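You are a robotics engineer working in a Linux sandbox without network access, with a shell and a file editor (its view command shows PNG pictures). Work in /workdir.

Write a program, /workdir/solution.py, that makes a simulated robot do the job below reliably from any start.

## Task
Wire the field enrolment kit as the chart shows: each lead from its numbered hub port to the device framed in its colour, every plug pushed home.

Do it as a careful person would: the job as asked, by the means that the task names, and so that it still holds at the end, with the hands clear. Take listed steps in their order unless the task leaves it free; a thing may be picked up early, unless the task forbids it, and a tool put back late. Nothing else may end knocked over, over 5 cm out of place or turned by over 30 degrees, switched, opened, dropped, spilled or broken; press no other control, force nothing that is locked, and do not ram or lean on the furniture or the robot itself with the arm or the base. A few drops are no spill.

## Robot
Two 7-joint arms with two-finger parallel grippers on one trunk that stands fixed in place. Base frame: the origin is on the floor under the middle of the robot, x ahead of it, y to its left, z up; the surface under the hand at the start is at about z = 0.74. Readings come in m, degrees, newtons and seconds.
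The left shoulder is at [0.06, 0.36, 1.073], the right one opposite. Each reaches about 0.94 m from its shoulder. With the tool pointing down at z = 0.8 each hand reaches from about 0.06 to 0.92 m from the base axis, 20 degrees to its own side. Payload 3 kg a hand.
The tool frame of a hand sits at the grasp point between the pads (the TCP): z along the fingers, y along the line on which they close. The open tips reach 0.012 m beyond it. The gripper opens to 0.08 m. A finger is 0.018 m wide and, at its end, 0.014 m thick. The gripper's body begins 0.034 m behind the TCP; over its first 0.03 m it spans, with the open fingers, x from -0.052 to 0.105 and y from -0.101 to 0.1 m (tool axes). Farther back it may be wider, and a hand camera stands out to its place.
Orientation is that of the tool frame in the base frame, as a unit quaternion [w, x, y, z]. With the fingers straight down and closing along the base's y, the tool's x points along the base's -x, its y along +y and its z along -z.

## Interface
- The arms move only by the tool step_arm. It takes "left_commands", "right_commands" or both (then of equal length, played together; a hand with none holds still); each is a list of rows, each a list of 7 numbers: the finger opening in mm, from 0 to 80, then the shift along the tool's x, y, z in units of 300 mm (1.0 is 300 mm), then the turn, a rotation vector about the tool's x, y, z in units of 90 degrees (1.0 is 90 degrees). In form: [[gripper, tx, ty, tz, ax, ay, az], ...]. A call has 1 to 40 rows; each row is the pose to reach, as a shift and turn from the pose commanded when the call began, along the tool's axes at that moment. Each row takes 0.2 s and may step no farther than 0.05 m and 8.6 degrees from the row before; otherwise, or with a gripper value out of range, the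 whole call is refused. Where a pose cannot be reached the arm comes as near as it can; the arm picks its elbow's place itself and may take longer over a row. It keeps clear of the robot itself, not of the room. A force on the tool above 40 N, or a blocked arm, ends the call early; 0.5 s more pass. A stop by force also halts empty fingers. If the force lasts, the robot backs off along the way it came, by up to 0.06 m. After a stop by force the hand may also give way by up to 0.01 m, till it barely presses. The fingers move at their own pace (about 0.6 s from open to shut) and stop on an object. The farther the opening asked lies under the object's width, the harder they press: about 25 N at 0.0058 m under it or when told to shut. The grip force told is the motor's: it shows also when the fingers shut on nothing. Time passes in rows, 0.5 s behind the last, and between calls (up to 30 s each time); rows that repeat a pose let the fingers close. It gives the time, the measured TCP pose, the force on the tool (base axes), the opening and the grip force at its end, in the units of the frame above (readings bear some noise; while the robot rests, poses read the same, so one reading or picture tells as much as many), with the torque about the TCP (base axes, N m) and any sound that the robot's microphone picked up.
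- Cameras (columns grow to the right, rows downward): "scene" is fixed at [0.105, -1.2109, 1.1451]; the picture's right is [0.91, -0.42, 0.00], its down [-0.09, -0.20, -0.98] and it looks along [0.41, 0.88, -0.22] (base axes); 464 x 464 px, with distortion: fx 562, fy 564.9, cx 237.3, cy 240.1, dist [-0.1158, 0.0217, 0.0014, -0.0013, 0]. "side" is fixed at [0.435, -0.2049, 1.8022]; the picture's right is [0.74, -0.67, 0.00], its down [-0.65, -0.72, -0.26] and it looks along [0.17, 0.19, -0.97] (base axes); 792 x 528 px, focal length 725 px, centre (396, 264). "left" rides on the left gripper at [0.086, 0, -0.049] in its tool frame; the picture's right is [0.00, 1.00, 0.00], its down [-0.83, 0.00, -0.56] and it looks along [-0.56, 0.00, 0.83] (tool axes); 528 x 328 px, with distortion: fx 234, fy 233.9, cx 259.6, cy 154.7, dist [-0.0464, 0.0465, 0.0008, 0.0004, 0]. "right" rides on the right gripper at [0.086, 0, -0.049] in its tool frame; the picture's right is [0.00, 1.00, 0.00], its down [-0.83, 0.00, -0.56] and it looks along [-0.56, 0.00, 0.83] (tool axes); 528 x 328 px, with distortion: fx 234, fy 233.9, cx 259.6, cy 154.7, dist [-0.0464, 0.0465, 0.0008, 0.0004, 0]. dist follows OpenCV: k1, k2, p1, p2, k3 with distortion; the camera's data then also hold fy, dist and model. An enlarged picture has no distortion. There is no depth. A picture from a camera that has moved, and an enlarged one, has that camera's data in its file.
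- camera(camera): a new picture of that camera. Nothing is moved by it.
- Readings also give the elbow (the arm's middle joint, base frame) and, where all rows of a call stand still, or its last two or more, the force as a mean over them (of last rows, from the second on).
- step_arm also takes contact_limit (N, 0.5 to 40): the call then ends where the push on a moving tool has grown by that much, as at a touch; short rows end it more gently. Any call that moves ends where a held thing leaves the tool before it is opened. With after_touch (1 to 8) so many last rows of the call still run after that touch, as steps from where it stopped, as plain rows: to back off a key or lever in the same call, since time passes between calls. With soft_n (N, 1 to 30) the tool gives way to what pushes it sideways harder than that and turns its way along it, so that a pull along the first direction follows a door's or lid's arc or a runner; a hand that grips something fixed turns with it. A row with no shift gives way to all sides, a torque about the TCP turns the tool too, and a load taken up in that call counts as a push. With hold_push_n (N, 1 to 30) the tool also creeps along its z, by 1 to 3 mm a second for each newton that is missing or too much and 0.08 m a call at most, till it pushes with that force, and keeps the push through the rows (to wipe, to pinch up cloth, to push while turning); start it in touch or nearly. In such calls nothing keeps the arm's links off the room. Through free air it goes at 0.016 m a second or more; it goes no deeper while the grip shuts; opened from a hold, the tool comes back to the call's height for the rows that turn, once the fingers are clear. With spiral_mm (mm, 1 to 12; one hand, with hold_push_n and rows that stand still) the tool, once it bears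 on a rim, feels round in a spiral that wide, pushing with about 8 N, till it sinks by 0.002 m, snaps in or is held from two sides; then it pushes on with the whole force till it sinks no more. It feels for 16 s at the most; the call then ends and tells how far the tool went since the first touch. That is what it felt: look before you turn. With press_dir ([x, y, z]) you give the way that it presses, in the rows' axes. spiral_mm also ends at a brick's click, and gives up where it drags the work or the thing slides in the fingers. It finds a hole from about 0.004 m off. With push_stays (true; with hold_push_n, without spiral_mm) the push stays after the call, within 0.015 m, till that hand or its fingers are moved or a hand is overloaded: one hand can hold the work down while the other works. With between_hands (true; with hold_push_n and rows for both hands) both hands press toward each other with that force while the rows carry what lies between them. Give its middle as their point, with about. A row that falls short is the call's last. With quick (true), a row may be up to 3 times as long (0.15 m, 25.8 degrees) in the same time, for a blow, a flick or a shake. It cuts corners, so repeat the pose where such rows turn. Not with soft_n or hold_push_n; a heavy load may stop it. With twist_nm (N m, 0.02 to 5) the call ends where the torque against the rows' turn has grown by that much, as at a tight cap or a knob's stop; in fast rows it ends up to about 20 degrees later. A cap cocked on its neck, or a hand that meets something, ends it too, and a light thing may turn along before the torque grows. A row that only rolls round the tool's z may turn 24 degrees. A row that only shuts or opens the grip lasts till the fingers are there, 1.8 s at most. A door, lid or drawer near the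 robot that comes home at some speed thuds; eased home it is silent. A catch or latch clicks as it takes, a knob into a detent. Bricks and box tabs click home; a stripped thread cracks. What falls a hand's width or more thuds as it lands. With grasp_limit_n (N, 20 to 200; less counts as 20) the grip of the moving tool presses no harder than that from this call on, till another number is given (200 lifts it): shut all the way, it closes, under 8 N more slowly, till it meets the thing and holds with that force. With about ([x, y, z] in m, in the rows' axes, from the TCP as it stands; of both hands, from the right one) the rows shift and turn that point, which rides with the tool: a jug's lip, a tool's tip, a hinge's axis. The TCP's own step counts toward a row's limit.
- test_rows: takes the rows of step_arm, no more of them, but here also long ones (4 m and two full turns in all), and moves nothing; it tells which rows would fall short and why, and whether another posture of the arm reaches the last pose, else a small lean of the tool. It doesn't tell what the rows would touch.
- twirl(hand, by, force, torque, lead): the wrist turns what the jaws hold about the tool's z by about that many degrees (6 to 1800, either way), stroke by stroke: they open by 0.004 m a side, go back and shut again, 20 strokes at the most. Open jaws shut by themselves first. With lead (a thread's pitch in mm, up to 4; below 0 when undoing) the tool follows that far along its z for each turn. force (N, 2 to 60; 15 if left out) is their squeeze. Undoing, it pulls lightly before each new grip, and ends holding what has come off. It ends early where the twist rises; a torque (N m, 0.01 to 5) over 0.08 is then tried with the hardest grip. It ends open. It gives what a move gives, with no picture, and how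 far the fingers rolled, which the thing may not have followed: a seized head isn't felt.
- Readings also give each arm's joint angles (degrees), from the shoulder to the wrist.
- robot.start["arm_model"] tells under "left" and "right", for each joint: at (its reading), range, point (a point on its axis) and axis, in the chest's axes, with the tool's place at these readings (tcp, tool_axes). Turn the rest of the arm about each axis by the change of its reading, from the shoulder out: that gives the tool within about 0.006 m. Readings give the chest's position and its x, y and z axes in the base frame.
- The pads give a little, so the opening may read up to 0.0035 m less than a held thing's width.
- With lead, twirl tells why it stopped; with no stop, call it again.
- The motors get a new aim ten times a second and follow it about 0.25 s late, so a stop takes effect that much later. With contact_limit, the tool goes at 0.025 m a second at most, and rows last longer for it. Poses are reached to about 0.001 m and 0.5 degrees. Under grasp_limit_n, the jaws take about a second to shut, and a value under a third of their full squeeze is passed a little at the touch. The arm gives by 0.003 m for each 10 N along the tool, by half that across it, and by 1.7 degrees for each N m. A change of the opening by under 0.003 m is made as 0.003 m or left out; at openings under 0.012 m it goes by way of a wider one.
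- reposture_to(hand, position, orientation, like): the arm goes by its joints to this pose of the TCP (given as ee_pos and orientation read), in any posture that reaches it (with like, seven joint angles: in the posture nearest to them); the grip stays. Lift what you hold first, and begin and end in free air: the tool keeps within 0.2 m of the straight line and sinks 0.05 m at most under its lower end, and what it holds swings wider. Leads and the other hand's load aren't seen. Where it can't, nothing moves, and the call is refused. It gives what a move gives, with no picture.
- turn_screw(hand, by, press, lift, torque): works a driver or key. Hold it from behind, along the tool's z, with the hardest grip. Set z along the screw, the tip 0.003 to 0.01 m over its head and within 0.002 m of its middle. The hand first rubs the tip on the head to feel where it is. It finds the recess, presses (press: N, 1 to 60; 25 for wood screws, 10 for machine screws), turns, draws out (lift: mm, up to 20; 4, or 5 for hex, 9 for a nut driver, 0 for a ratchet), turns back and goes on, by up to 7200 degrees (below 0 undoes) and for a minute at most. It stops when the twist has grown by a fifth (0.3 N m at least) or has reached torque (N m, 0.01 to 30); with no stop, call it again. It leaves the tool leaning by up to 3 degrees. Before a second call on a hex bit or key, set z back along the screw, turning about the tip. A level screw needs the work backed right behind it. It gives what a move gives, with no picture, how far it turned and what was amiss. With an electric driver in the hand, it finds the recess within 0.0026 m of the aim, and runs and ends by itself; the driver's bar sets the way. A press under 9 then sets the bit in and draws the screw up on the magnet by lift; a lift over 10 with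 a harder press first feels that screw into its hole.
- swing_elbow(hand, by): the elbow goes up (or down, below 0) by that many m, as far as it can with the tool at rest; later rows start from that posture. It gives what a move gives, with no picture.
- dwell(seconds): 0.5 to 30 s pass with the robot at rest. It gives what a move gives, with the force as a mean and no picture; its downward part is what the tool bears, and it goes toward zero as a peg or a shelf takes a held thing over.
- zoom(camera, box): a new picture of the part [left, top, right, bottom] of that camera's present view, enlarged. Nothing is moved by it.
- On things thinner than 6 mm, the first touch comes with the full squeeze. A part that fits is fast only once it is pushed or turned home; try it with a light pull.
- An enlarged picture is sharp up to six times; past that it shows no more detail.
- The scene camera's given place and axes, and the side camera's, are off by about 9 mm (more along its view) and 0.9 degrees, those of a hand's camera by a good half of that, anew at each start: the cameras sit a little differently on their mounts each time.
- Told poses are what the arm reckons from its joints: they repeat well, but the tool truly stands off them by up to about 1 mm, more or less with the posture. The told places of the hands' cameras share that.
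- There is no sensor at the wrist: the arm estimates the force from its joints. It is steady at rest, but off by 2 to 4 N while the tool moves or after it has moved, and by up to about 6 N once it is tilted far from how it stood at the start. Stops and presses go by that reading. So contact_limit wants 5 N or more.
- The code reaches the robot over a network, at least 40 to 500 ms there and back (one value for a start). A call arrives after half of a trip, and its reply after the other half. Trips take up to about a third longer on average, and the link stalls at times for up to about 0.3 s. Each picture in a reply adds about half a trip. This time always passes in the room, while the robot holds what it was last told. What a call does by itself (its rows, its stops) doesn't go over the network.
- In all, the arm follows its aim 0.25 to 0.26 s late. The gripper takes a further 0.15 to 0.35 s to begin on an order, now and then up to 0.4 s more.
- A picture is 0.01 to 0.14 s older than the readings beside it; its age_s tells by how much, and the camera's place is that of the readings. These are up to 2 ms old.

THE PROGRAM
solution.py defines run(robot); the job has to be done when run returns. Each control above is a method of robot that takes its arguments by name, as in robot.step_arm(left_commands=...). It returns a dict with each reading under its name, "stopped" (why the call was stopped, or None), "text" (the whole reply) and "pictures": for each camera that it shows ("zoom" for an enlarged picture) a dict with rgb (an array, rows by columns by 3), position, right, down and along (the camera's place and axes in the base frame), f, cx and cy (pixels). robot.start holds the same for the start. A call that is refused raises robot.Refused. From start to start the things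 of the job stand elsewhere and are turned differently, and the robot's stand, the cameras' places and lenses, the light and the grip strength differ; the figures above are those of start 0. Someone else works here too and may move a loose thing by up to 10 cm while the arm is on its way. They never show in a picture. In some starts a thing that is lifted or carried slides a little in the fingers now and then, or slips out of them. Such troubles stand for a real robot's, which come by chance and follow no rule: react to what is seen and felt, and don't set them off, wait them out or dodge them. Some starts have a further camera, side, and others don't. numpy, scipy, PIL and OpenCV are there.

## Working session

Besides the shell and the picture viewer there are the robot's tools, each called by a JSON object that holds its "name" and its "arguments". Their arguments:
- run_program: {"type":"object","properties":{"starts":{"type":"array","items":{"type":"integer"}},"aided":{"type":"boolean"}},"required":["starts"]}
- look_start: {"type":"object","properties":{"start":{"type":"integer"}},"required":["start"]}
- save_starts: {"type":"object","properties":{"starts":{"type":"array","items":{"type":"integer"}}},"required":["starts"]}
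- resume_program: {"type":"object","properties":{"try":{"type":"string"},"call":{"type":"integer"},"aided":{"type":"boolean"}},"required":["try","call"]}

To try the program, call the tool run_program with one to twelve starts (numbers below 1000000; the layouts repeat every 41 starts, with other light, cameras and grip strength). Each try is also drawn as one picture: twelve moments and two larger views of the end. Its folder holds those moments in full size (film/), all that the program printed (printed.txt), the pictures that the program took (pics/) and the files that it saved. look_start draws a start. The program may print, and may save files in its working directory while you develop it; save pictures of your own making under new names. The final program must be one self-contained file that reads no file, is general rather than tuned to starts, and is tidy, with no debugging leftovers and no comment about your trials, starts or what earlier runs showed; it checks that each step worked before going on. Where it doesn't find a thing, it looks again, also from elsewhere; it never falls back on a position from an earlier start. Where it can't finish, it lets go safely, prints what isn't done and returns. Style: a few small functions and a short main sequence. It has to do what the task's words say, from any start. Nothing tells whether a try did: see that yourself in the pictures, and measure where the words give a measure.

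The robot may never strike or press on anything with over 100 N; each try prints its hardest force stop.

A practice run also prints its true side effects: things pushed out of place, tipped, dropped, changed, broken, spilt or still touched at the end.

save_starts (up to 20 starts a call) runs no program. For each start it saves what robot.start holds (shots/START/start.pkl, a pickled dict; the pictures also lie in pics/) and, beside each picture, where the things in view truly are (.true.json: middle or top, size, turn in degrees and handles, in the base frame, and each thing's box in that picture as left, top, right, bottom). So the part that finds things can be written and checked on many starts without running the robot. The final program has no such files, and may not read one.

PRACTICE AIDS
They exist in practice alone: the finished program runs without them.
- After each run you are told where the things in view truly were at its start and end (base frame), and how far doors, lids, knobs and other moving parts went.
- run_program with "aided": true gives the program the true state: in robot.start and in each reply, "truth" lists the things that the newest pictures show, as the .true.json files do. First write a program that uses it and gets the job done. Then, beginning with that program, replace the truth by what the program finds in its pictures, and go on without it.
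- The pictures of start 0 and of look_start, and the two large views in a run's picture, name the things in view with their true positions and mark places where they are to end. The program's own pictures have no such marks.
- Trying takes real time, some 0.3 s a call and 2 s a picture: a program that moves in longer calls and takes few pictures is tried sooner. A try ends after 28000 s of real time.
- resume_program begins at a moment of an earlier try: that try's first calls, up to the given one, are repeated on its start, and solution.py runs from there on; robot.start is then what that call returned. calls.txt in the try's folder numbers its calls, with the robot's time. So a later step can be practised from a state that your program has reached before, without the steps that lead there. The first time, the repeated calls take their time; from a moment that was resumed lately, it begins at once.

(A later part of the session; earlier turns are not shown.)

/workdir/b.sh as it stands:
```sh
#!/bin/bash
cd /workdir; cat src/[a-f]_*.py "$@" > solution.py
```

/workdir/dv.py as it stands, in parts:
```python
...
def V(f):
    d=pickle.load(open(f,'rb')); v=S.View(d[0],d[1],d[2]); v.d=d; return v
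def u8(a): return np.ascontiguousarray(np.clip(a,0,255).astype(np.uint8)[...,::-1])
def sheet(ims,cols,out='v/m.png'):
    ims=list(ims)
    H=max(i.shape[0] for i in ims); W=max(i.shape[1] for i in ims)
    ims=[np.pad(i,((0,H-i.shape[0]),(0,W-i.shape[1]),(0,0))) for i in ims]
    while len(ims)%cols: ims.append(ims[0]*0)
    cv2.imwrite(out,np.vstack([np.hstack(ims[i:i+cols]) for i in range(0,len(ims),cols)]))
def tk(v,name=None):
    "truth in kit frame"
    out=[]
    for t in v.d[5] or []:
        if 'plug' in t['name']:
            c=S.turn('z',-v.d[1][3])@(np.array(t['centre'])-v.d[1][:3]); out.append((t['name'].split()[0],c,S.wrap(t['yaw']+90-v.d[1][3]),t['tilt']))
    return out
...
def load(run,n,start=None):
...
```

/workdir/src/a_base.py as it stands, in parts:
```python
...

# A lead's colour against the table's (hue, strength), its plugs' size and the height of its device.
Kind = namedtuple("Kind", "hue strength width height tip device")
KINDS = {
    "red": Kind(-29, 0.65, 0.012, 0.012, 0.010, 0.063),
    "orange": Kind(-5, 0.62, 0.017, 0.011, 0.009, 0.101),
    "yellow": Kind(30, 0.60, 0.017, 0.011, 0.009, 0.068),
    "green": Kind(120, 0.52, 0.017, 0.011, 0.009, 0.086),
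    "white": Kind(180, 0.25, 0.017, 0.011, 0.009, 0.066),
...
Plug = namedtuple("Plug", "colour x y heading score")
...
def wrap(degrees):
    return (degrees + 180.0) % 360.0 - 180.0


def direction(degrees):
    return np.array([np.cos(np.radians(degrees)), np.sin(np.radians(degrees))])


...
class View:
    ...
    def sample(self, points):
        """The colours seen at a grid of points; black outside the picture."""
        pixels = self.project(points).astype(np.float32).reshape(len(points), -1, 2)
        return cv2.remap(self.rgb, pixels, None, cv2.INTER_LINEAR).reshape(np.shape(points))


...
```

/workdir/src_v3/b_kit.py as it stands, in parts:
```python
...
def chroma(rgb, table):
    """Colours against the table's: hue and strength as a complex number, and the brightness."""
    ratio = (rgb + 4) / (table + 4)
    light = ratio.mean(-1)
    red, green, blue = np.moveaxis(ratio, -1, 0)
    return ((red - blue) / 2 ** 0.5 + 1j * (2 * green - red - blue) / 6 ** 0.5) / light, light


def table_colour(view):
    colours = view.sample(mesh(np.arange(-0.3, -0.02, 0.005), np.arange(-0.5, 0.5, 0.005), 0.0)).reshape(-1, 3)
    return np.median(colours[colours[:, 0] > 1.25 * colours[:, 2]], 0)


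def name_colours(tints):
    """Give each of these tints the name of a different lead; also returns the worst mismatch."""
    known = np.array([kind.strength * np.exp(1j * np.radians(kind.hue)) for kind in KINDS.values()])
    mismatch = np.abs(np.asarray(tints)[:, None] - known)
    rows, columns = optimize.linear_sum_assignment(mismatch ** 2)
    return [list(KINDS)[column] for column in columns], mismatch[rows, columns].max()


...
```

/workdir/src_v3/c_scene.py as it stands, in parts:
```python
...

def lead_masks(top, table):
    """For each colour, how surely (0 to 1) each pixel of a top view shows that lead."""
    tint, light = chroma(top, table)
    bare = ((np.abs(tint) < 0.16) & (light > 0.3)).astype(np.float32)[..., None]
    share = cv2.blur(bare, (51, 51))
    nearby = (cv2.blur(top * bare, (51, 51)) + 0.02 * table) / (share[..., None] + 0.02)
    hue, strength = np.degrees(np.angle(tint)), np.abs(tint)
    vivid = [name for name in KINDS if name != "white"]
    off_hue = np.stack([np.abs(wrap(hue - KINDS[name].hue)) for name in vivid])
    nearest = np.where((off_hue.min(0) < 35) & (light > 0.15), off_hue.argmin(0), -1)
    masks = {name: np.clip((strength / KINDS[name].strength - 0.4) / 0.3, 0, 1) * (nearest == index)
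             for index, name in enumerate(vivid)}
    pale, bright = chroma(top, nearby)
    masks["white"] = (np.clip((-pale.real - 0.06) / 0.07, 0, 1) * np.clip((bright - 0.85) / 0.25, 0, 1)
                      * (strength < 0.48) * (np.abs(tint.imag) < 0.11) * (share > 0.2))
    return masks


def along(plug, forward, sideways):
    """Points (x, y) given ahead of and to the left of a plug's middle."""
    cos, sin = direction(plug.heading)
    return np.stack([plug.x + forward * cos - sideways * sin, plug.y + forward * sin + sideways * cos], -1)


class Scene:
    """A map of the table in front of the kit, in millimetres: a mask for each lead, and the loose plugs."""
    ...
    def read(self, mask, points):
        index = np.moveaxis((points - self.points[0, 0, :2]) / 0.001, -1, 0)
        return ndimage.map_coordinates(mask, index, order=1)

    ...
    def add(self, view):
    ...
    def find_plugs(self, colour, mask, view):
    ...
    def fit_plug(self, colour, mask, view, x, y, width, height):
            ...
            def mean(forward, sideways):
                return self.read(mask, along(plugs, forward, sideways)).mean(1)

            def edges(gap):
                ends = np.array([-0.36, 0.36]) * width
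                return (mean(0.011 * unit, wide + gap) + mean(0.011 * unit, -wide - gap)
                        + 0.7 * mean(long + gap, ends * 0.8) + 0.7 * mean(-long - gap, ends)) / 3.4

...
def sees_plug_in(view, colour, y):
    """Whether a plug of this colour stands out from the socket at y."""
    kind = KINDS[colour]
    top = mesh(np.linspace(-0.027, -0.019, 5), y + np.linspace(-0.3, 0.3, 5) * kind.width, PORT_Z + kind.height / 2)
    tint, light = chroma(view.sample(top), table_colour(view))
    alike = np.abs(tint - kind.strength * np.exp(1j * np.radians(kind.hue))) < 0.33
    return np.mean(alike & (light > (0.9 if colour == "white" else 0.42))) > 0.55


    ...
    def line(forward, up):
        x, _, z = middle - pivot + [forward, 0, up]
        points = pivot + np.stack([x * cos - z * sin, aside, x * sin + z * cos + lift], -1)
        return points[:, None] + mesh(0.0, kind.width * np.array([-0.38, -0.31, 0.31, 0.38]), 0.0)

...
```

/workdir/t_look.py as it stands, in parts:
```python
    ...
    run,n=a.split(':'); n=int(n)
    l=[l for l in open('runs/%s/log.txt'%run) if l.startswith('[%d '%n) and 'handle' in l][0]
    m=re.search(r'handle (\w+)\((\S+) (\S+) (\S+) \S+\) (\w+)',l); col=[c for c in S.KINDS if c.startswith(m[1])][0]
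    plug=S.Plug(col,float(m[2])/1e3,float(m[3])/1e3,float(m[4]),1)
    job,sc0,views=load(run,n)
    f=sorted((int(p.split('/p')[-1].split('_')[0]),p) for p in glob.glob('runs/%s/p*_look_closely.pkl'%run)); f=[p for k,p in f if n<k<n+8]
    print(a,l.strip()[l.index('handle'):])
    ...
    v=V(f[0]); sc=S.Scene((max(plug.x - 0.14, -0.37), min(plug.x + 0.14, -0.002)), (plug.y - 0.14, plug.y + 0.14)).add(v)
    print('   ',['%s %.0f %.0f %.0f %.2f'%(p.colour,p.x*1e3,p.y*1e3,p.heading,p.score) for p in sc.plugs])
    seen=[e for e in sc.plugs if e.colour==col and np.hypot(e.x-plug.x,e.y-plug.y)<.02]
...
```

```bash
cd /workdir && ./b.sh && cat > t_mask.py <<'P'
from dv import *
import re,sys
ims=[]
for a in sys.argv[1:]:
    run,n=a.split(':'); n=int(n)
    l=[l for l in open('runs/%s/log.txt'%run) if l.startswith('[%d '%n) and 'handle' in l][0]
    m=re.search(r'handle (\w+)\((\S+) (\S+) (\S+) \S+\) (\w+)',l); col=[c for c in S.KINDS if c.startswith(m[1])][0]
    x,y=float(m[2])/1e3,float(m[3])/1e3
    f=sorted((int(p.split('/p')[-1].split('_')[0]),p) for p in glob.glob('runs/%s/p*_look_closely.pkl'%run)); f=[p for k,p in f if n<k<n+8]
    if not f: continue
    v=V(f[0]); sc=S.Scene((x-.05,min(x+.05,-.002)),(y-.06,y+.06)).add(v)
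    top=v.sample(sc.points); tint,light=S.chroma(top,S.table_colour(v))
    i=np.array(np.unravel_index(np.argmin(np.hypot(sc.points[...,0]-x,sc.points[...,1]-y)),top.shape[:2]))
    t=tint[i[0]-3:i[0]+4,i[1]-5:i[1]+6].mean()
    print(a,col,'rgb',top[i[0],i[1]].round(),'table',S.table_colour(v).round(),'hue %.0f str %.2f light %.2f'%(np.degrees(np.angle(t)),abs(t),light[i[0],i[1]]),['%s %.0f %.0f %.0f %.2f'%(p.colour,p.x*1e3,p.y*1e3,p.heading,p.score) for p in sc.plugs if p.colour==col])
    im=np.hstack([u8(top),u8(np.repeat(sc.masks[col][...,None]*255,3,2))])
    im=cv2.resize(im[::-1,::-1],None,fx=2,fy=2,interpolation=cv2.INTER_NEAREST); cv2.putText(im,a[9:],(3,14),0,.5,(0,255,255),1); ims.append(im)
sheet(ims,3)
P
python3 t_mask.py 024_start1:178 024_start10:135 024_start10:245 024_start13:213 024_start16:140 024_start28:168 024_start28:244 024_start37:601 024_start1:801 024_start1:846 024_start10:644 024_start3:432
```

```text
024_start1:178 orange rgb [216. 129.  87.] table [178. 141. 102.] hue -22 str 0.27 light 1.00 []
024_start10:135 orange rgb [235. 135.  90.] table [181. 148. 111.] hue -18 str 0.37 light 1.01 []
024_start10:245 red rgb [196.  98.  86.] table [184. 148. 109.] hue -48 str 0.35 light 0.84 ['red -185 -273 -85 0.64']
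024_start13:213 orange rgb [173.  91.  57.] table [147. 115.  86.] hue -17 str 0.44 light 0.88 ['orange -239 -240 -89 0.70']
024_start16:140 orange rgb [181. 103.  71.] table [141. 112.  84.] hue -20 str 0.32 light 1.02 []
024_start28:168 orange rgb [218. 131.  95.] table [160. 124.  92.] hue -25 str 0.23 light 1.15 []
024_start28:244 red rgb [193. 105.  93.] table [158. 123.  91.] hue -55 str 0.26 light 1.03 ['red -186 -256 -90 0.60']
024_start37:601 orange rgb [185. 106.  71.] table [162. 133. 100.] hue -13 str 0.51 light 0.89 ['orange -101 337 98 0.66']
024_start1:801 orange rgb [148. 132. 114.] table [178. 138.  97.] hue -169 str 0.17 light 0.99 []
024_start1:846 orange rgb [145.  99.   8.] table [199. 156. 113.] hue 22 str 0.62 light 0.49 []
024_start10:644 blue rgb [ 75.  95. 139.] table [146. 116.  89.] hue -167 str 0.77 light 0.96 ['blue -146 -399 -116 1.00']
024_start3:432 white rgb [203. 197. 181.] table [140. 114.  85.] hue -174 str 0.25 light 1.74 ['white -43 -261 -58 0.91']
```

View /workdir/v/m.png

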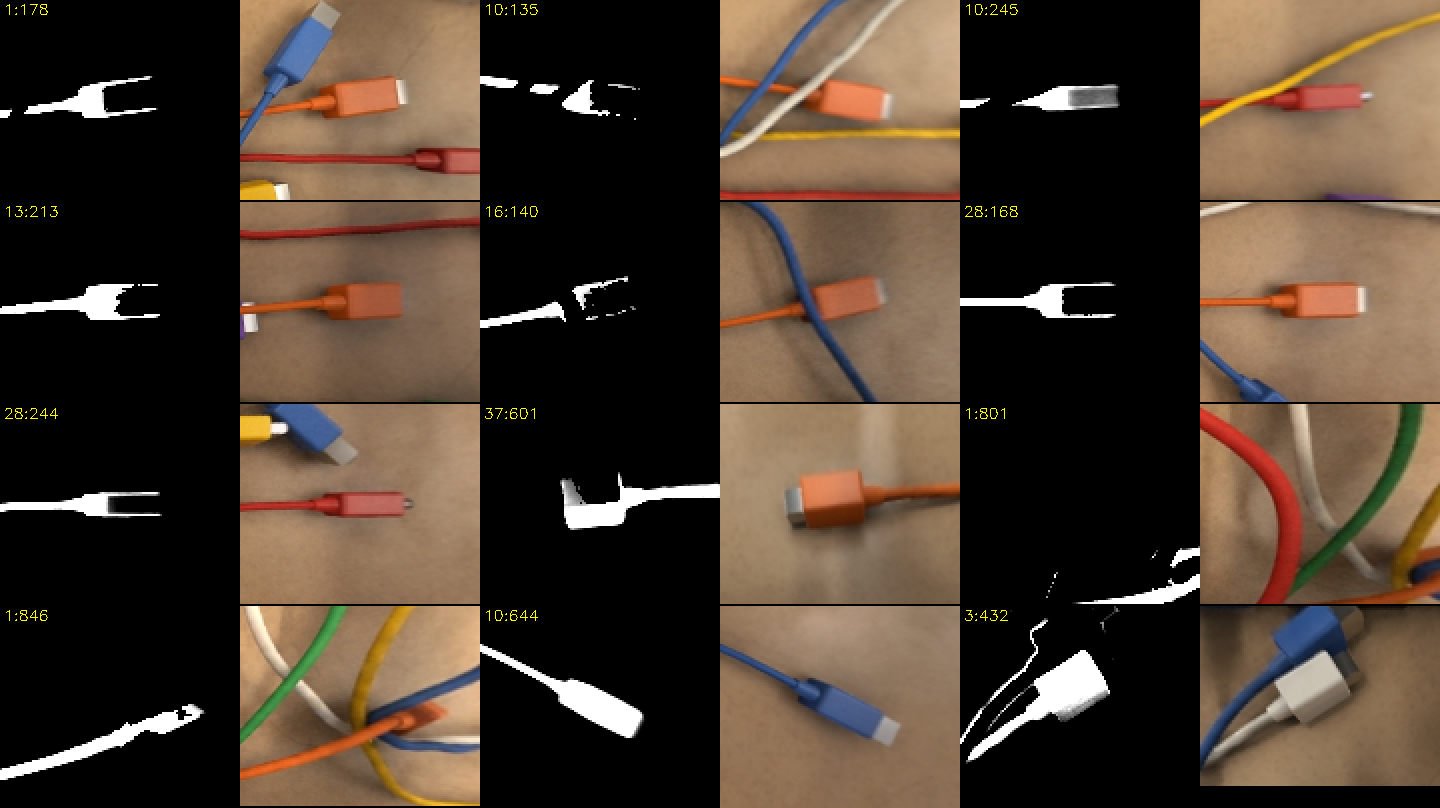

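```bash
cd /workdir && cat > t_col.py <<'P'
from dv import *
import random,sys
from collections import defaultdict
fs=sorted(glob.glob('runs/02[04]*/p*_look_closely.pkl'))+sorted(glob.glob('runs/02[04]*/p*_survey.pkl'))[::3]
data=defaultdict(list)
rng=np.random.default_rng(0)
for f in fs:
    v=V(f); tab=S.table_colour(v)
    for col,c,yaw,tilt in tk(v):
        if not 0.004<c[2]<0.0072 or abs(tilt-90)>3 or c[0]>-0.03: continue
        k=S.KINDS[col]; p=S.Plug(col,c[0],c[1],yaw,0)
        pts=S.along(p,np.linspace(-.006,.008,4)[:,None],np.linspace(-.25,.25,3)*k.width)
        pts=np.concatenate([pts,np.full((4,3,1),k.height)],-1)
        rgb=v.sample(pts).reshape(-1,3)
        if rgb.sum(1).min()==0 or np.linalg.norm(c-v.origin)>.45: continue
        if (rgb.std(0)/(rgb.mean(0)+20)).max()>.08: continue
        data[col].append((*rgb.mean(0),*tab,'look' in f))
    pts=np.stack([rng.uniform(-.3,-.02,40),v.origin[1]+rng.uniform(-.25,.25,40),np.zeros(40)],-1)[None]
    for r in v.sample(pts)[0]:
        if r.sum()>0: data['table'].append((*r,*tab,'look' in f))
pickle.dump({k:np.array(x) for k,x in data.items()},open('cols.pkl','wb'))
P
time python3 t_col.py; cat > t_col2.py <<'P'
from dv import *
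D=pickle.load(open('cols.pkl','rb'))
im=np.full((900,1500,3),90,np.uint8)
C=dict(red=(0,0,255),orange=(0,140,255),yellow=(0,255,255),green=(0,200,0),white=(255,255,255),blue=(255,80,0),purple=(255,0,200),table=(0,0,0))
for k in ['table']+list(S.KINDS):
    d=D[k]; t,l=S.chroma(d[:,:3],d[:,3:6]); print(k,len(d))
    for z in t: cv2.circle(im,(int(780+z.real*750),int(480-z.imag*750)),1 if k=='table' else 2,C[k],-1)
for g in np.arange(-1,1,.2):
    cv2.line(im,(int(780+g*750),0),(int(780+g*750),900),(130,130,130),1); cv2.line(im,(0,int(480-g*750)),(1500,int(480-g*750)),(130,130,130),1)
cv2.imwrite('v/m.png',im)
P
python3 t_col2.py
```

```text
table 36812
red 440
orange 483
yellow 310
green 349
white 285
real	0m5.916s
user	0m3.524s
sys	0m0.945s
Traceback (most recent call last):
  File "/workdir/t_col2.py", line 6, in <module>
    d=D[k]; t,l=S.chroma(d[:,:3],d[:,3:6]); print(k,len(d))
      ~^^^
KeyError: 'blue'
```

View /workdir/v/m.png

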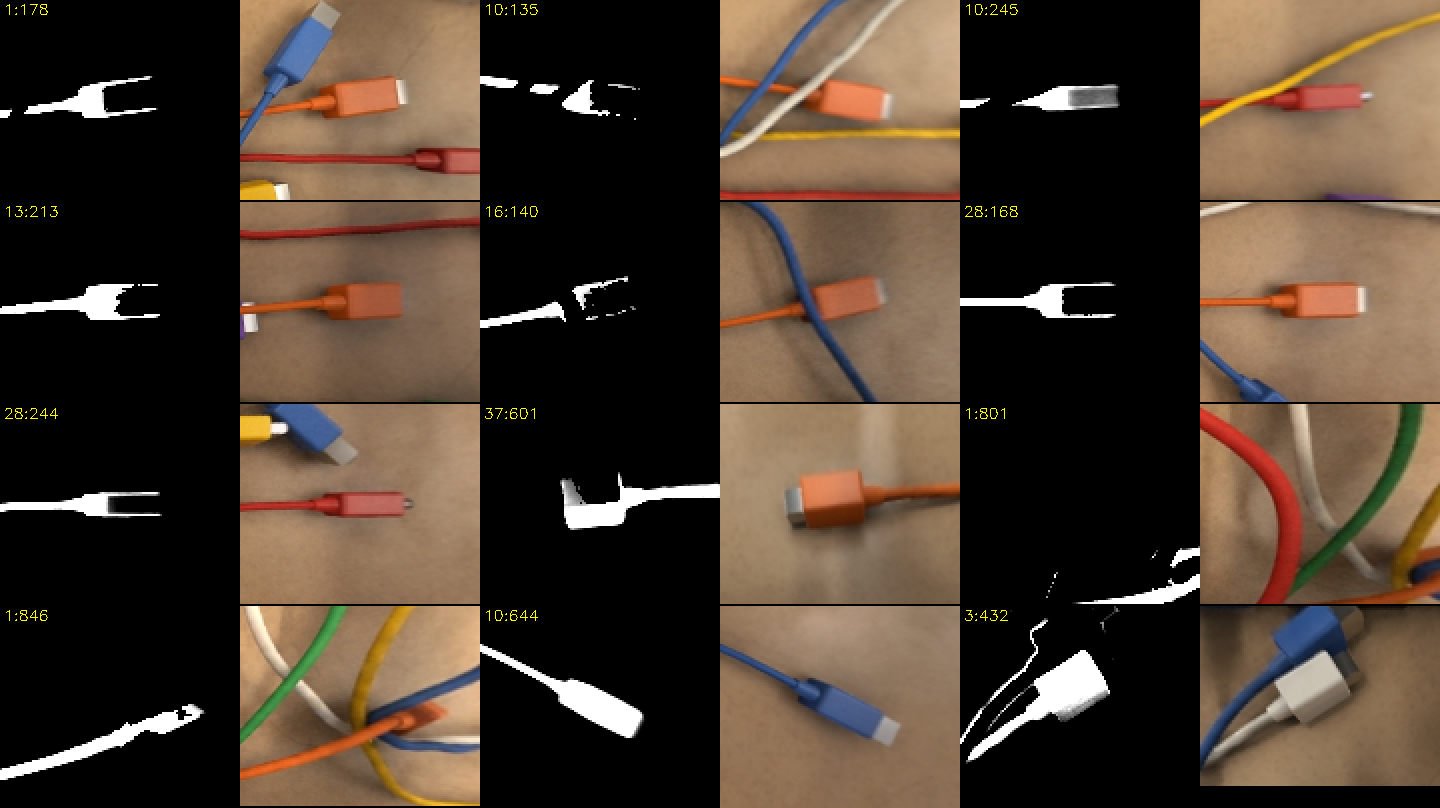

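```bash
cd /workdir && python3 - <<'P'
from dv import *
import collections
c=collections.Counter()
for f in sorted(glob.glob('runs/024*/p*_survey.pkl'))[::20]:
    v=V(f)
    for t in v.d[5]: c[t['name']]+=1
print(c)
print([t for t in v.d[5] if 'lue' in t['name']])
P
```

```text
Counter({'red plug': 182, 'green plug': 182, 'orange plug': 182, 'yellow plug': 182, 'white plug': 182, 'red lead': 91, 'green lead': 91, 'orange lead': 91, 'yellow lead': 91, 'white lead': 91, 'blue lead': 91})
[{'name': 'blue lead', 'centre': [0.685, -0.078, 0.767], 'corners': [[0.728, -0.252, 0.78], [0.747, -0.256, 0.78], [0.659, 0.04, 0.759], [0.657, 0.037, 0.767]], 'top_z': 0.786}]
```

```bash
cd /workdir && python3 - <<'P'
import re
s=open('t_col.py').read()
s=s.replace("    for col,c,yaw,tilt in tk(v):\n","""    extra=[]
    if 'look' in f:
        sc=S.Scene((-.33,-.002),(v.origin[1]-.22,v.origin[1]+.22)); top=v.sample(sc.points); M=S.lead_masks(top,tab)
        for col in ('blue','purple'): extra+=[(col,np.array([p.x,p.y,.006]),p.heading,90) for p in sc.find_plugs(col,M[col].astype(np.float32),v) if p.score>.7]
    for col,c,yaw,tilt in tk(v)+extra:
""")
open('t_col.py','w').write(s)
P
time python3 t_col.py; python3 t_col2.py
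```

```text
table 36812
red 440
orange 483
yellow 310
green 349
white 285
blue 146
purple 601
real	0m53.028s
user	0m48.266s
sys	0m1.591s
```

View /workdir/v/m.png

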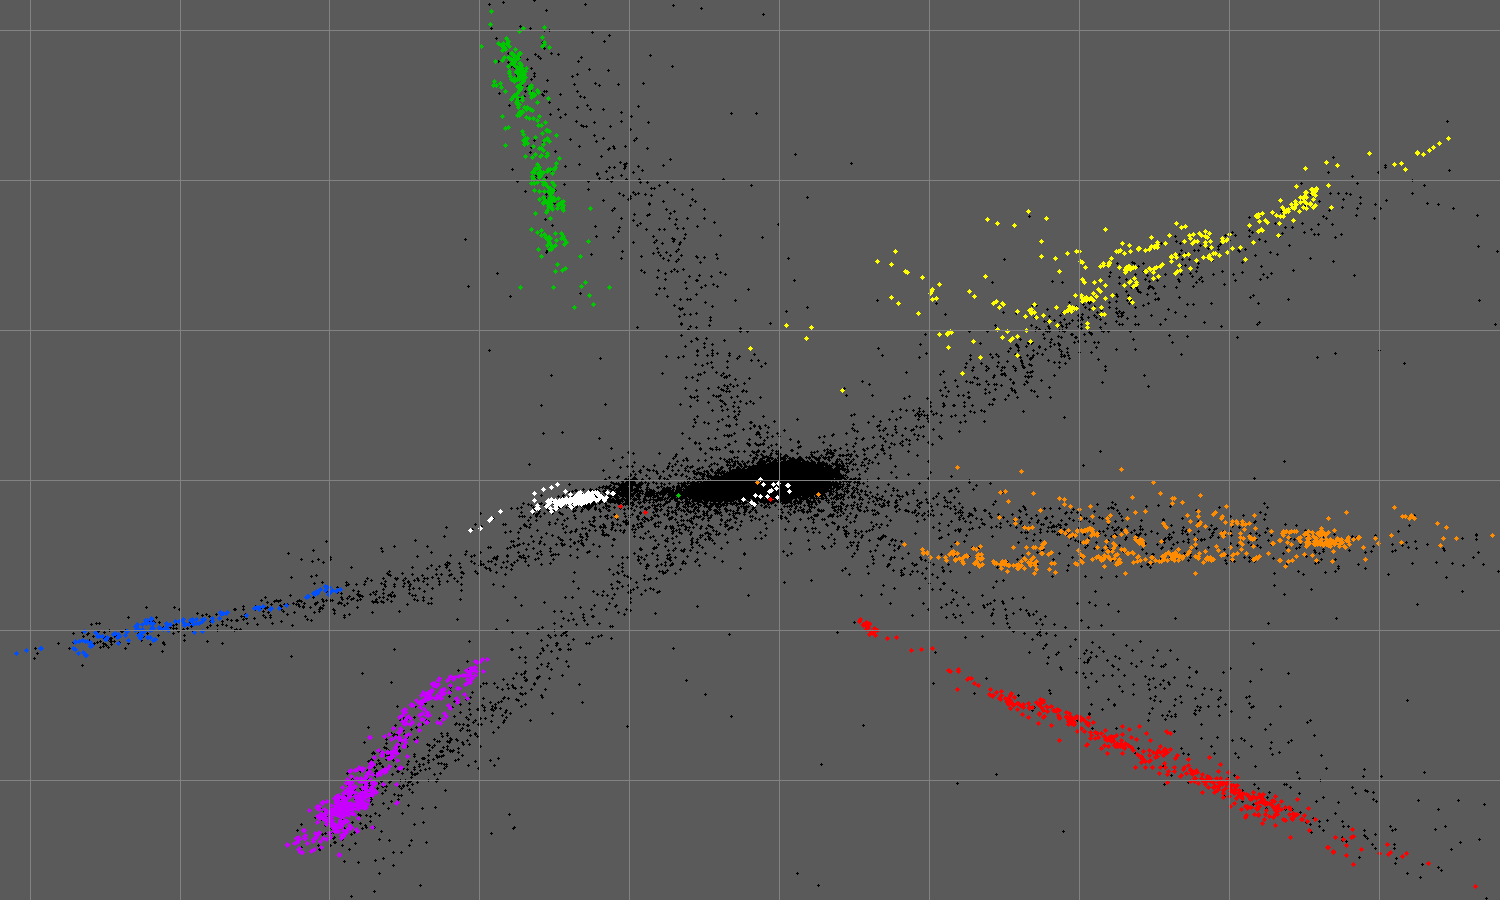

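```bash
cd /workdir && cp -r src src_v4 && cat > t_det.py <<'P'
"score the plug detector against the truth"
from dv import *
import sys,re
from collections import defaultdict
kind=sys.argv[1]; stride=int(sys.argv[2])
fs=sorted(glob.glob('runs/024*/p*_%s.pkl'%kind))[::stride]
st=defaultdict(list); miss=[]; ghosts=[]; seenkey=set()
for f in fs:
    v=V(f); T=tk(v)
    if kind=='look_closely':
        c0=v.origin-v.axes[:,2]*v.origin[2]/v.axes[2,2]
        key=(f.split('/')[1],*np.round(c0[:2]*100),round(v.d[4][3]/20))
        if key in seenkey: continue
        seenkey.add(key)
        sc=S.Scene((max(c0[0]-.07,-.37),min(c0[0]+.07,-.002)),(c0[1]-.09,c0[1]+.09)).add(v); near=lambda c:np.hypot(*(c[:2]-c0[:2]))<.03
    else:
        sc=S.Scene().add(v); near=lambda c:abs(c[1]-v.origin[1])<.25 and c[0]>-.31
    for col,c,yaw,tilt in T:
        if c[2]>.0095 or not near(c): continue
        cand=[p for p in sc.plugs if p.colour==col and np.hypot(p.x-c[0],p.y-c[1])<.012]
        if not cand: miss.append((f,col,c)); st[col].append([np.nan]*4); continue
        p=cand[0]; d=np.array([p.x,p.y])-c[:2]
        st[col].append([d@S.direction(yaw)*1e3,d@S.direction(yaw+90)*1e3,S.wrap(p.heading-yaw),p.score])
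    for p in sc.plugs:
        if p.colour not in('blue','purple') and near(np.array([p.x,p.y])) and not any(col==p.colour and np.hypot(p.x-c[0],p.y-c[1])<.012 for col,c,_,_ in T): ghosts.append((f,p.colour,np.array([p.x,p.y,0]),p.score))
for k,a in st.items():
    a=np.array(a); ok=a[~np.isnan(a[:,0])]; m=np.median(ok,0)
    print('%-7s n=%d miss=%d  med %s  p90 %s  bad(>2.5mm|10deg)=%d'%(k,len(a),len(a)-len(ok),m.round(2),np.percentile(np.abs(ok-m),90,0).round(2),((np.abs(ok-m)[:,:3]>[2.5,2.5,10]).any(1)).sum()))
print('ghosts',len(ghosts),[(g[1],round(g[3],2)) for g in ghosts][:30])
pickle.dump((miss,ghosts),open('miss.pkl','wb'))
P
cat > t_miss.py <<'P'
from dv import *
import sys
items=pickle.load(open('miss.pkl','rb'))[int(sys.argv[1])]; ims=[]; seen=set()
for f,col,c,*r in items:
    key=(f.split('/')[1],col,*np.round(c[:2]*50))
    if key in seen: continue
    seen.add(key)
    v=V(f); sc=S.Scene((c[0]-.04,c[0]+.04),(c[1]-.045,c[1]+.045)).add(v); top=v.sample(sc.points)
    im=np.hstack([u8(top),u8(np.repeat(sc.masks[col][...,None]*255,3,2))])
    im=cv2.resize(im[::-1,::-1],None,fx=2,fy=2,interpolation=cv2.INTER_NEAREST)[:160,:360].copy(); cv2.putText(im,f[14:].split('_')[0]+' '+col,(3,14),0,.5,(0,255,255),1); ims.append(im)
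print(len(ims)); sheet(ims[:24],4)
P
time python3 t_det.py look_closely 1; time python3 t_det.py survey 15
```

```text
white   n=44 miss=0  med [ 2.12 -0.15  0.    0.91]  p90 [3.85 2.26 3.   0.09]  bad(>2.5mm|10deg)=12
orange  n=88 miss=23  med [-0.21 -0.27 -0.01  0.95]  p90 [  6.52   2.62 178.01   0.27]  bad(>2.5mm|10deg)=37
red     n=37 miss=5  med [ 1.09 -0.07  0.5   0.9 ]  p90 [7.21 1.27 7.1  0.25]  bad(>2.5mm|10deg)=12
yellow  n=33 miss=1  med [0.24 0.22 1.   0.98]  p90 [2.13e+00 1.25e+00 1.77e+02 1.00e-01]  bad(>2.5mm|10deg)=7
green   n=23 miss=0  med [ 1.42 -0.05 -0.    1.  ]  p90 [0.98 1.35 1.8  0.04]  bad(>2.5mm|10deg)=0
ghosts 18 [('orange', np.float32(0.63)), ('orange', np.float32(0.61)), ('red', np.float32(0.6)), ('orange', np.float32(0.87)), ('orange', np.float32(0.79)), ('orange', np.float32(0.82)), ('orange', np.float32(0.66)), ('orange', np.float32(0.71)), ('orange', np.float32(0.63)), ('red', np.float32(0.61)), ('yellow', np.float32(0.69)), ('orange', np.float32(0.67)), ('orange', np.float32(0.88)), ('orange', np.float32(0.67)), ('orange', np.float32(0.86)), ('orange', np.float32(0.84)), ('white', np.float32(0.63)), ('orange', np.float32(0.64))]
red     n=51 miss=3  med [-0.14 -0.11  0.    0.96]  p90 [1.58 1.11 5.   0.12]  bad(>2.5mm|10deg)=8
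green   n=52 miss=6  med [0.16 0.07 0.   0.98]  p90 [1.34 1.16 2.   0.04]  bad(>2.5mm|10deg)=0
orange  n=74 miss=1  med [-0.36  0.07  0.    0.9 ]  p90 [  2.57   1.57 176.39   0.19]  bad(>2.5mm|10deg)=21
yellow  n=33 miss=3  med [-0.23 -0.21  1.    0.96]  p90 [2.030e+00 1.590e+00 1.745e+02 1.100e-01]  bad(>2.5mm|10deg)=5
white   n=37 miss=1  med [1.69 0.52 0.   0.9 ]  p90 [6.4  3.09 4.5  0.08]  bad(>2.5mm|10deg)=18
ghosts 37 [('yellow', np.float32(0.62)), ('white', np.float32(0.65)), ('white', np.float32(0.61)), ('white', np.float32(0.66)), ('white', np.float32(0.65)), ('white', np.float32(0.68)), ('white', np.float32(0.75)), ('yellow', np.float32(0.67)), ('orange', np.float32(0.7)), ('orange', np.float32(0.66)), ('yellow', np.float32(0.64)), ('yellow', np.float32(0.66)), ('yellow', np.float32(0.68)), ('yellow', np.float32(0.68)), ('yellow', np.float32(0.63)), ('orange', np.float32(0.65)), ('yellow', np.float32(0.63)), ('yellow', np.float32(0.65)), ('yellow', np.float32(0.63)), ('yellow', np.float32(0.61)), ('yellow', np.float32(0.64)), ('white', np.float32(0.65)), ('white', np.float32(0.64)), ('white', np.float32(0.63)), ('orange', np.float32(0.61)), ('yellow', np.float32(0.64)), ('white', np.float32(0.63)), ('yellow', np.float32(0.63)), ('yellow', np.float32(0.61)), ('white', np.float32(0.6))]
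real	0m33.422s
user	0m31.360s
sys	0m0.342s

real	1m3.253s
user	0m55.234s
sys	0m3.389s
```

```bash
cd /workdir && python3 - <<'P'
s=open('src/c_scene.py').read()
a=s.index("def lead_masks"); b=s.index("def along(")
s=s[:a]+'''def nearest_colour(tint, centre):
    """The index in KINDS of the vivid colour that lies in the same direction from this centre as a tint, or -1."""
    turns = np.stack([np.abs(np.angle((tint - centre) * np.conj(kind.tint - centre))) if name != "white"
                      else np.full(tint.shape, np.inf) for name, kind in KINDS.items()])
    return np.where(turns.min(0) < 0.6, turns.argmin(0), -1)


def lead_masks(top, table):
    """For each colour, how surely (0 to 1) each pixel of a top view shows that lead."""
    tint, light = chroma(top, table)
    white, strength = KINDS["white"].tint, np.abs(tint)
    # A thin cord's tint is mixed with the table's, and that of a plug's glossy top with white.
    plain = np.where(light > 0.15, nearest_colour(tint, 0), -1)
    glossy = np.where((light > 0.3) & (strength > 0.17) & (np.abs(tint - white) > 0.2), nearest_colour(tint, white), -1)
    masks = {}
    for index, (name, kind) in enumerate(KINDS.items()):
        face = cv2.morphologyEx(np.uint8(glossy == index), cv2.MORPH_OPEN, np.ones((7, 7))) > 0
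        plain[face] = -1
        masks[name] = face
    for index, (name, kind) in enumerate(KINDS.items()):
        masks[name] = np.maximum(masks[name], np.clip((strength / abs(kind.tint) - 0.4) / 0.3, 0, 1) * (plain == index))
    bare = ((strength < 0.16) & (light > 0.3)).astype(np.float32)[..., None]
    share = cv2.blur(bare, (51, 51))
    pale, bright = chroma(top, (cv2.blur(top * bare, (51, 51)) + 0.02 * table) / (share[..., None] + 0.02))
    masks["white"] = (np.clip((-pale.real - 0.06) / 0.07, 0, 1) * np.clip((bright - 0.85) / 0.25, 0, 1)
                      * (strength < 0.48) * (np.abs(tint.imag) < 0.11) * (share > 0.2))
    return masks


'''+s[b:]
s=s.replace("np.abs(tint - kind.strength * np.exp(1j * np.radians(kind.hue))) < 0.33","np.abs(tint - kind.tint) < 0.33")
s=s.replace("+ 0.7 * mean(long + gap, ends * 0.8) + 0.7 * mean(-long - gap, ends)) / 3.4","+ 0.4 * mean(long + gap, ends) + mean(-long - gap, ends)) / 3.4")
open('src/c_scene.py','w').write(s)
s=open('src/a_base.py').read()
import re,numpy as np
s=s.replace('"hue strength width height tip device"','"tint width height tip device"').replace("A lead's colour against the table's (hue, strength),","A lead's tint (see chroma),")
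def f(m):
    z=float(m[2])*np.exp(1j*np.radians(float(m[1]))); return 'Kind(%.2f %s %.2fj, '%(z.real,'+' if z.imag>=0 else '-',abs(z.imag))
s=re.sub(r'Kind\((-?\d+), ([\d.]+), ',f,s)
open('src/a_base.py','w').write(s)
s=open('src/b_kit.py').read()
s=s.replace("np.array([kind.strength * np.exp(1j * np.radians(kind.hue)) for kind in KINDS.values()])","np.array([kind.tint for kind in KINDS.values()])")
open('src/b_kit.py','w').write(s)
P
grep -n "Kind(" src/a_base.py; sed -i 's/S.wrap(p.heading-yaw)/S.wrap(2*(p.heading-yaw))\/2/' t_det.py; ./b.sh; time python3 t_det.py look_closely 1; python3 t_miss.py 0
```

```text
27:    "red": Kind(0.57 - 0.32j, 0.012, 0.012, 0.010, 0.063),
28:    "orange": Kind(0.62 - 0.05j, 0.017, 0.011, 0.009, 0.101),
29:    "yellow": Kind(0.52 + 0.30j, 0.017, 0.011, 0.009, 0.068),
30:    "green": Kind(-0.26 + 0.45j, 0.017, 0.011, 0.009, 0.086),
31:    "white": Kind(-0.25 + 0.00j, 0.017, 0.011, 0.009, 0.066),
32:    "blue": Kind(-0.83 - 0.19j, 0.015, 0.013, 0.013, 0.071),
33:    "purple": Kind(-0.50 - 0.36j, 0.020, 0.011, 0.009, 0.111),
white   n=44 miss=0  med [ 2.23 -0.28 -0.    0.91]  p90 [4.58 2.26 2.7  0.09]  bad(>2.5mm|10deg)=18
orange  n=88 miss=10  med [-0.29 -0.17  0.    0.91]  p90 [5.8  2.03 7.29 0.19]  bad(>2.5mm|10deg)=31
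red     n=37 miss=0  med [1.81 0.1  0.   0.97]  p90 [3.59 1.14 5.   0.18]  bad(>2.5mm|10deg)=9
yellow  n=33 miss=0  med [ 0.64  0.2  -0.    1.  ]  p90 [2.46 1.65 3.   0.08]  bad(>2.5mm|10deg)=4
green   n=23 miss=0  med [ 1.41 -0.15 -0.    1.  ]  p90 [1.04 1.05 1.81 0.02]  bad(>2.5mm|10deg)=0
ghosts 16 [('orange', np.float32(0.66)), ('orange', np.float32(0.79)), ('red', np.float32(0.66)), ('orange', np.float32(0.86)), ('orange', np.float32(0.85)), ('orange', np.float32(0.66)), ('orange', np.float32(0.96)), ('orange', np.float32(0.83)), ('orange', np.float32(0.86)), ('orange', np.float32(0.93)), ('orange', np.float32(0.92)), ('orange', np.float32(0.81)), ('orange', np.float32(0.63)), ('orange', np.float32(0.66)), ('orange', np.float32(0.66)), ('orange', np.float32(0.64))]
6
real	0m34.073s
user	0m32.290s
sys	0m0.637s
```

View /workdir/v/m.png

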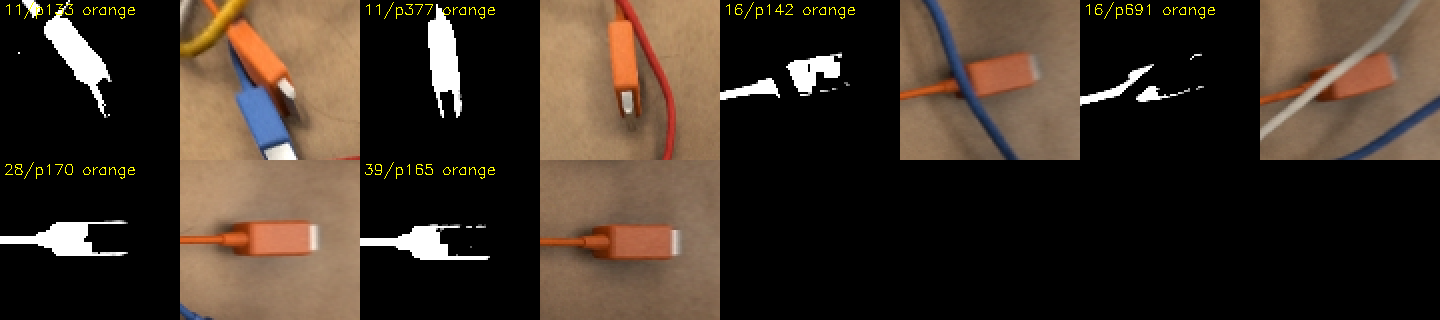

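```bash
cd /workdir && sed -i 's/Kind(0.57 - 0.32j/Kind(0.57 - 0.39j/; s/Kind(0.62 - 0.05j/Kind(0.62 - 0.09j/; s/Kind(0.52 + 0.30j/Kind(0.53 + 0.32j/; s/Kind(-0.26 + 0.45j/Kind(-0.30 + 0.44j/; s/Kind(-0.25 + 0.00j/Kind(-0.26 - 0.02j/; s/Kind(-0.50 - 0.36j/Kind(-0.53 - 0.39j/' src/a_base.py && python3 - <<'P'
s=open('t_det.py').read()
s=s.replace("miss=[];","miss=[]; bad=[];").replace("        st[col].append([d@","        if abs(d@S.direction(yaw)-.001)>.003 or abs(d@S.direction(yaw+90))>.002 or abs(S.wrap(2*(p.heading-yaw)))>16: bad.append((f,col,c,yaw,p))\n        st[col].append([d@").replace("(miss,ghosts)","(miss,ghosts,bad)")
open('t_det.py','w').write(s)
s=open('t_miss.py').read()
s=s.replace("    im=np.hstack(","""    top=cv2.resize(top,None,fx=2,fy=2); mk=cv2.resize(sc.masks[col].astype(np.float32),None,fx=2,fy=2)
    if len(r)==2:
        for p,cc in ((S.Plug(col,c[0],c[1],r[0],0),(0,255,0)),(r[1],(0,255,255))):
            q=S.along(p,np.array([-.015,.015,.019,.015,-.015]),np.array([-1,-1,0,1,1])*S.KINDS[col].width/2)
            cv2.polylines(top,[((q-sc.points[0,0,:2])[:,::-1]*2000).round().astype(np.int32)],True,cc,1)
    im=np.hstack(""").replace("sc.masks[col][...,None]*255","mk[...,None]*255").replace("cv2.resize(im[::-1,::-1],None,fx=2,fy=2,interpolation=cv2.INTER_NEAREST)","im[::-1,::-1]").replace("+' '+col,","+' '+col+' z%.0f'%(c[2]*1e3),").replace("ims[:24]","ims[:32]")
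open('t_miss.py','w').write(s)
P
./b.sh; time python3 t_det.py look_closely 1; python3 t_miss.py 2
```

```text
white   n=44 miss=0  med [ 2.23 -0.28 -0.    0.91]  p90 [4.58 2.26 2.7  0.09]  bad(>2.5mm|10deg)=18
orange  n=88 miss=2  med [ 0.05 -0.28  0.    0.96]  p90 [5.27 1.9  7.5  0.17]  bad(>2.5mm|10deg)=27
red     n=37 miss=0  med [ 1.48  0.05 -0.    0.98]  p90 [3.94 1.17 3.8  0.2 ]  bad(>2.5mm|10deg)=9
yellow  n=33 miss=0  med [ 0.6   0.35 -1.    1.  ]  p90 [2.18 1.7  3.8  0.09]  bad(>2.5mm|10deg)=2
green   n=23 miss=0  med [ 1.66 -0.32 -0.99  1.  ]  p90 [1.16 0.97 2.   0.02]  bad(>2.5mm|10deg)=0
ghosts 10 [('orange', np.float32(0.79)), ('red', np.float32(0.66)), ('orange', np.float32(0.86)), ('orange', np.float32(0.84)), ('orange', np.float32(0.94)), ('orange', np.float32(0.86)), ('orange', np.float32(0.93)), ('orange', np.float32(0.92)), ('orange', np.float32(0.9)), ('orange', np.float32(0.93))]
54
real	0m35.326s
user	0m30.922s
sys	0m0.419s
```

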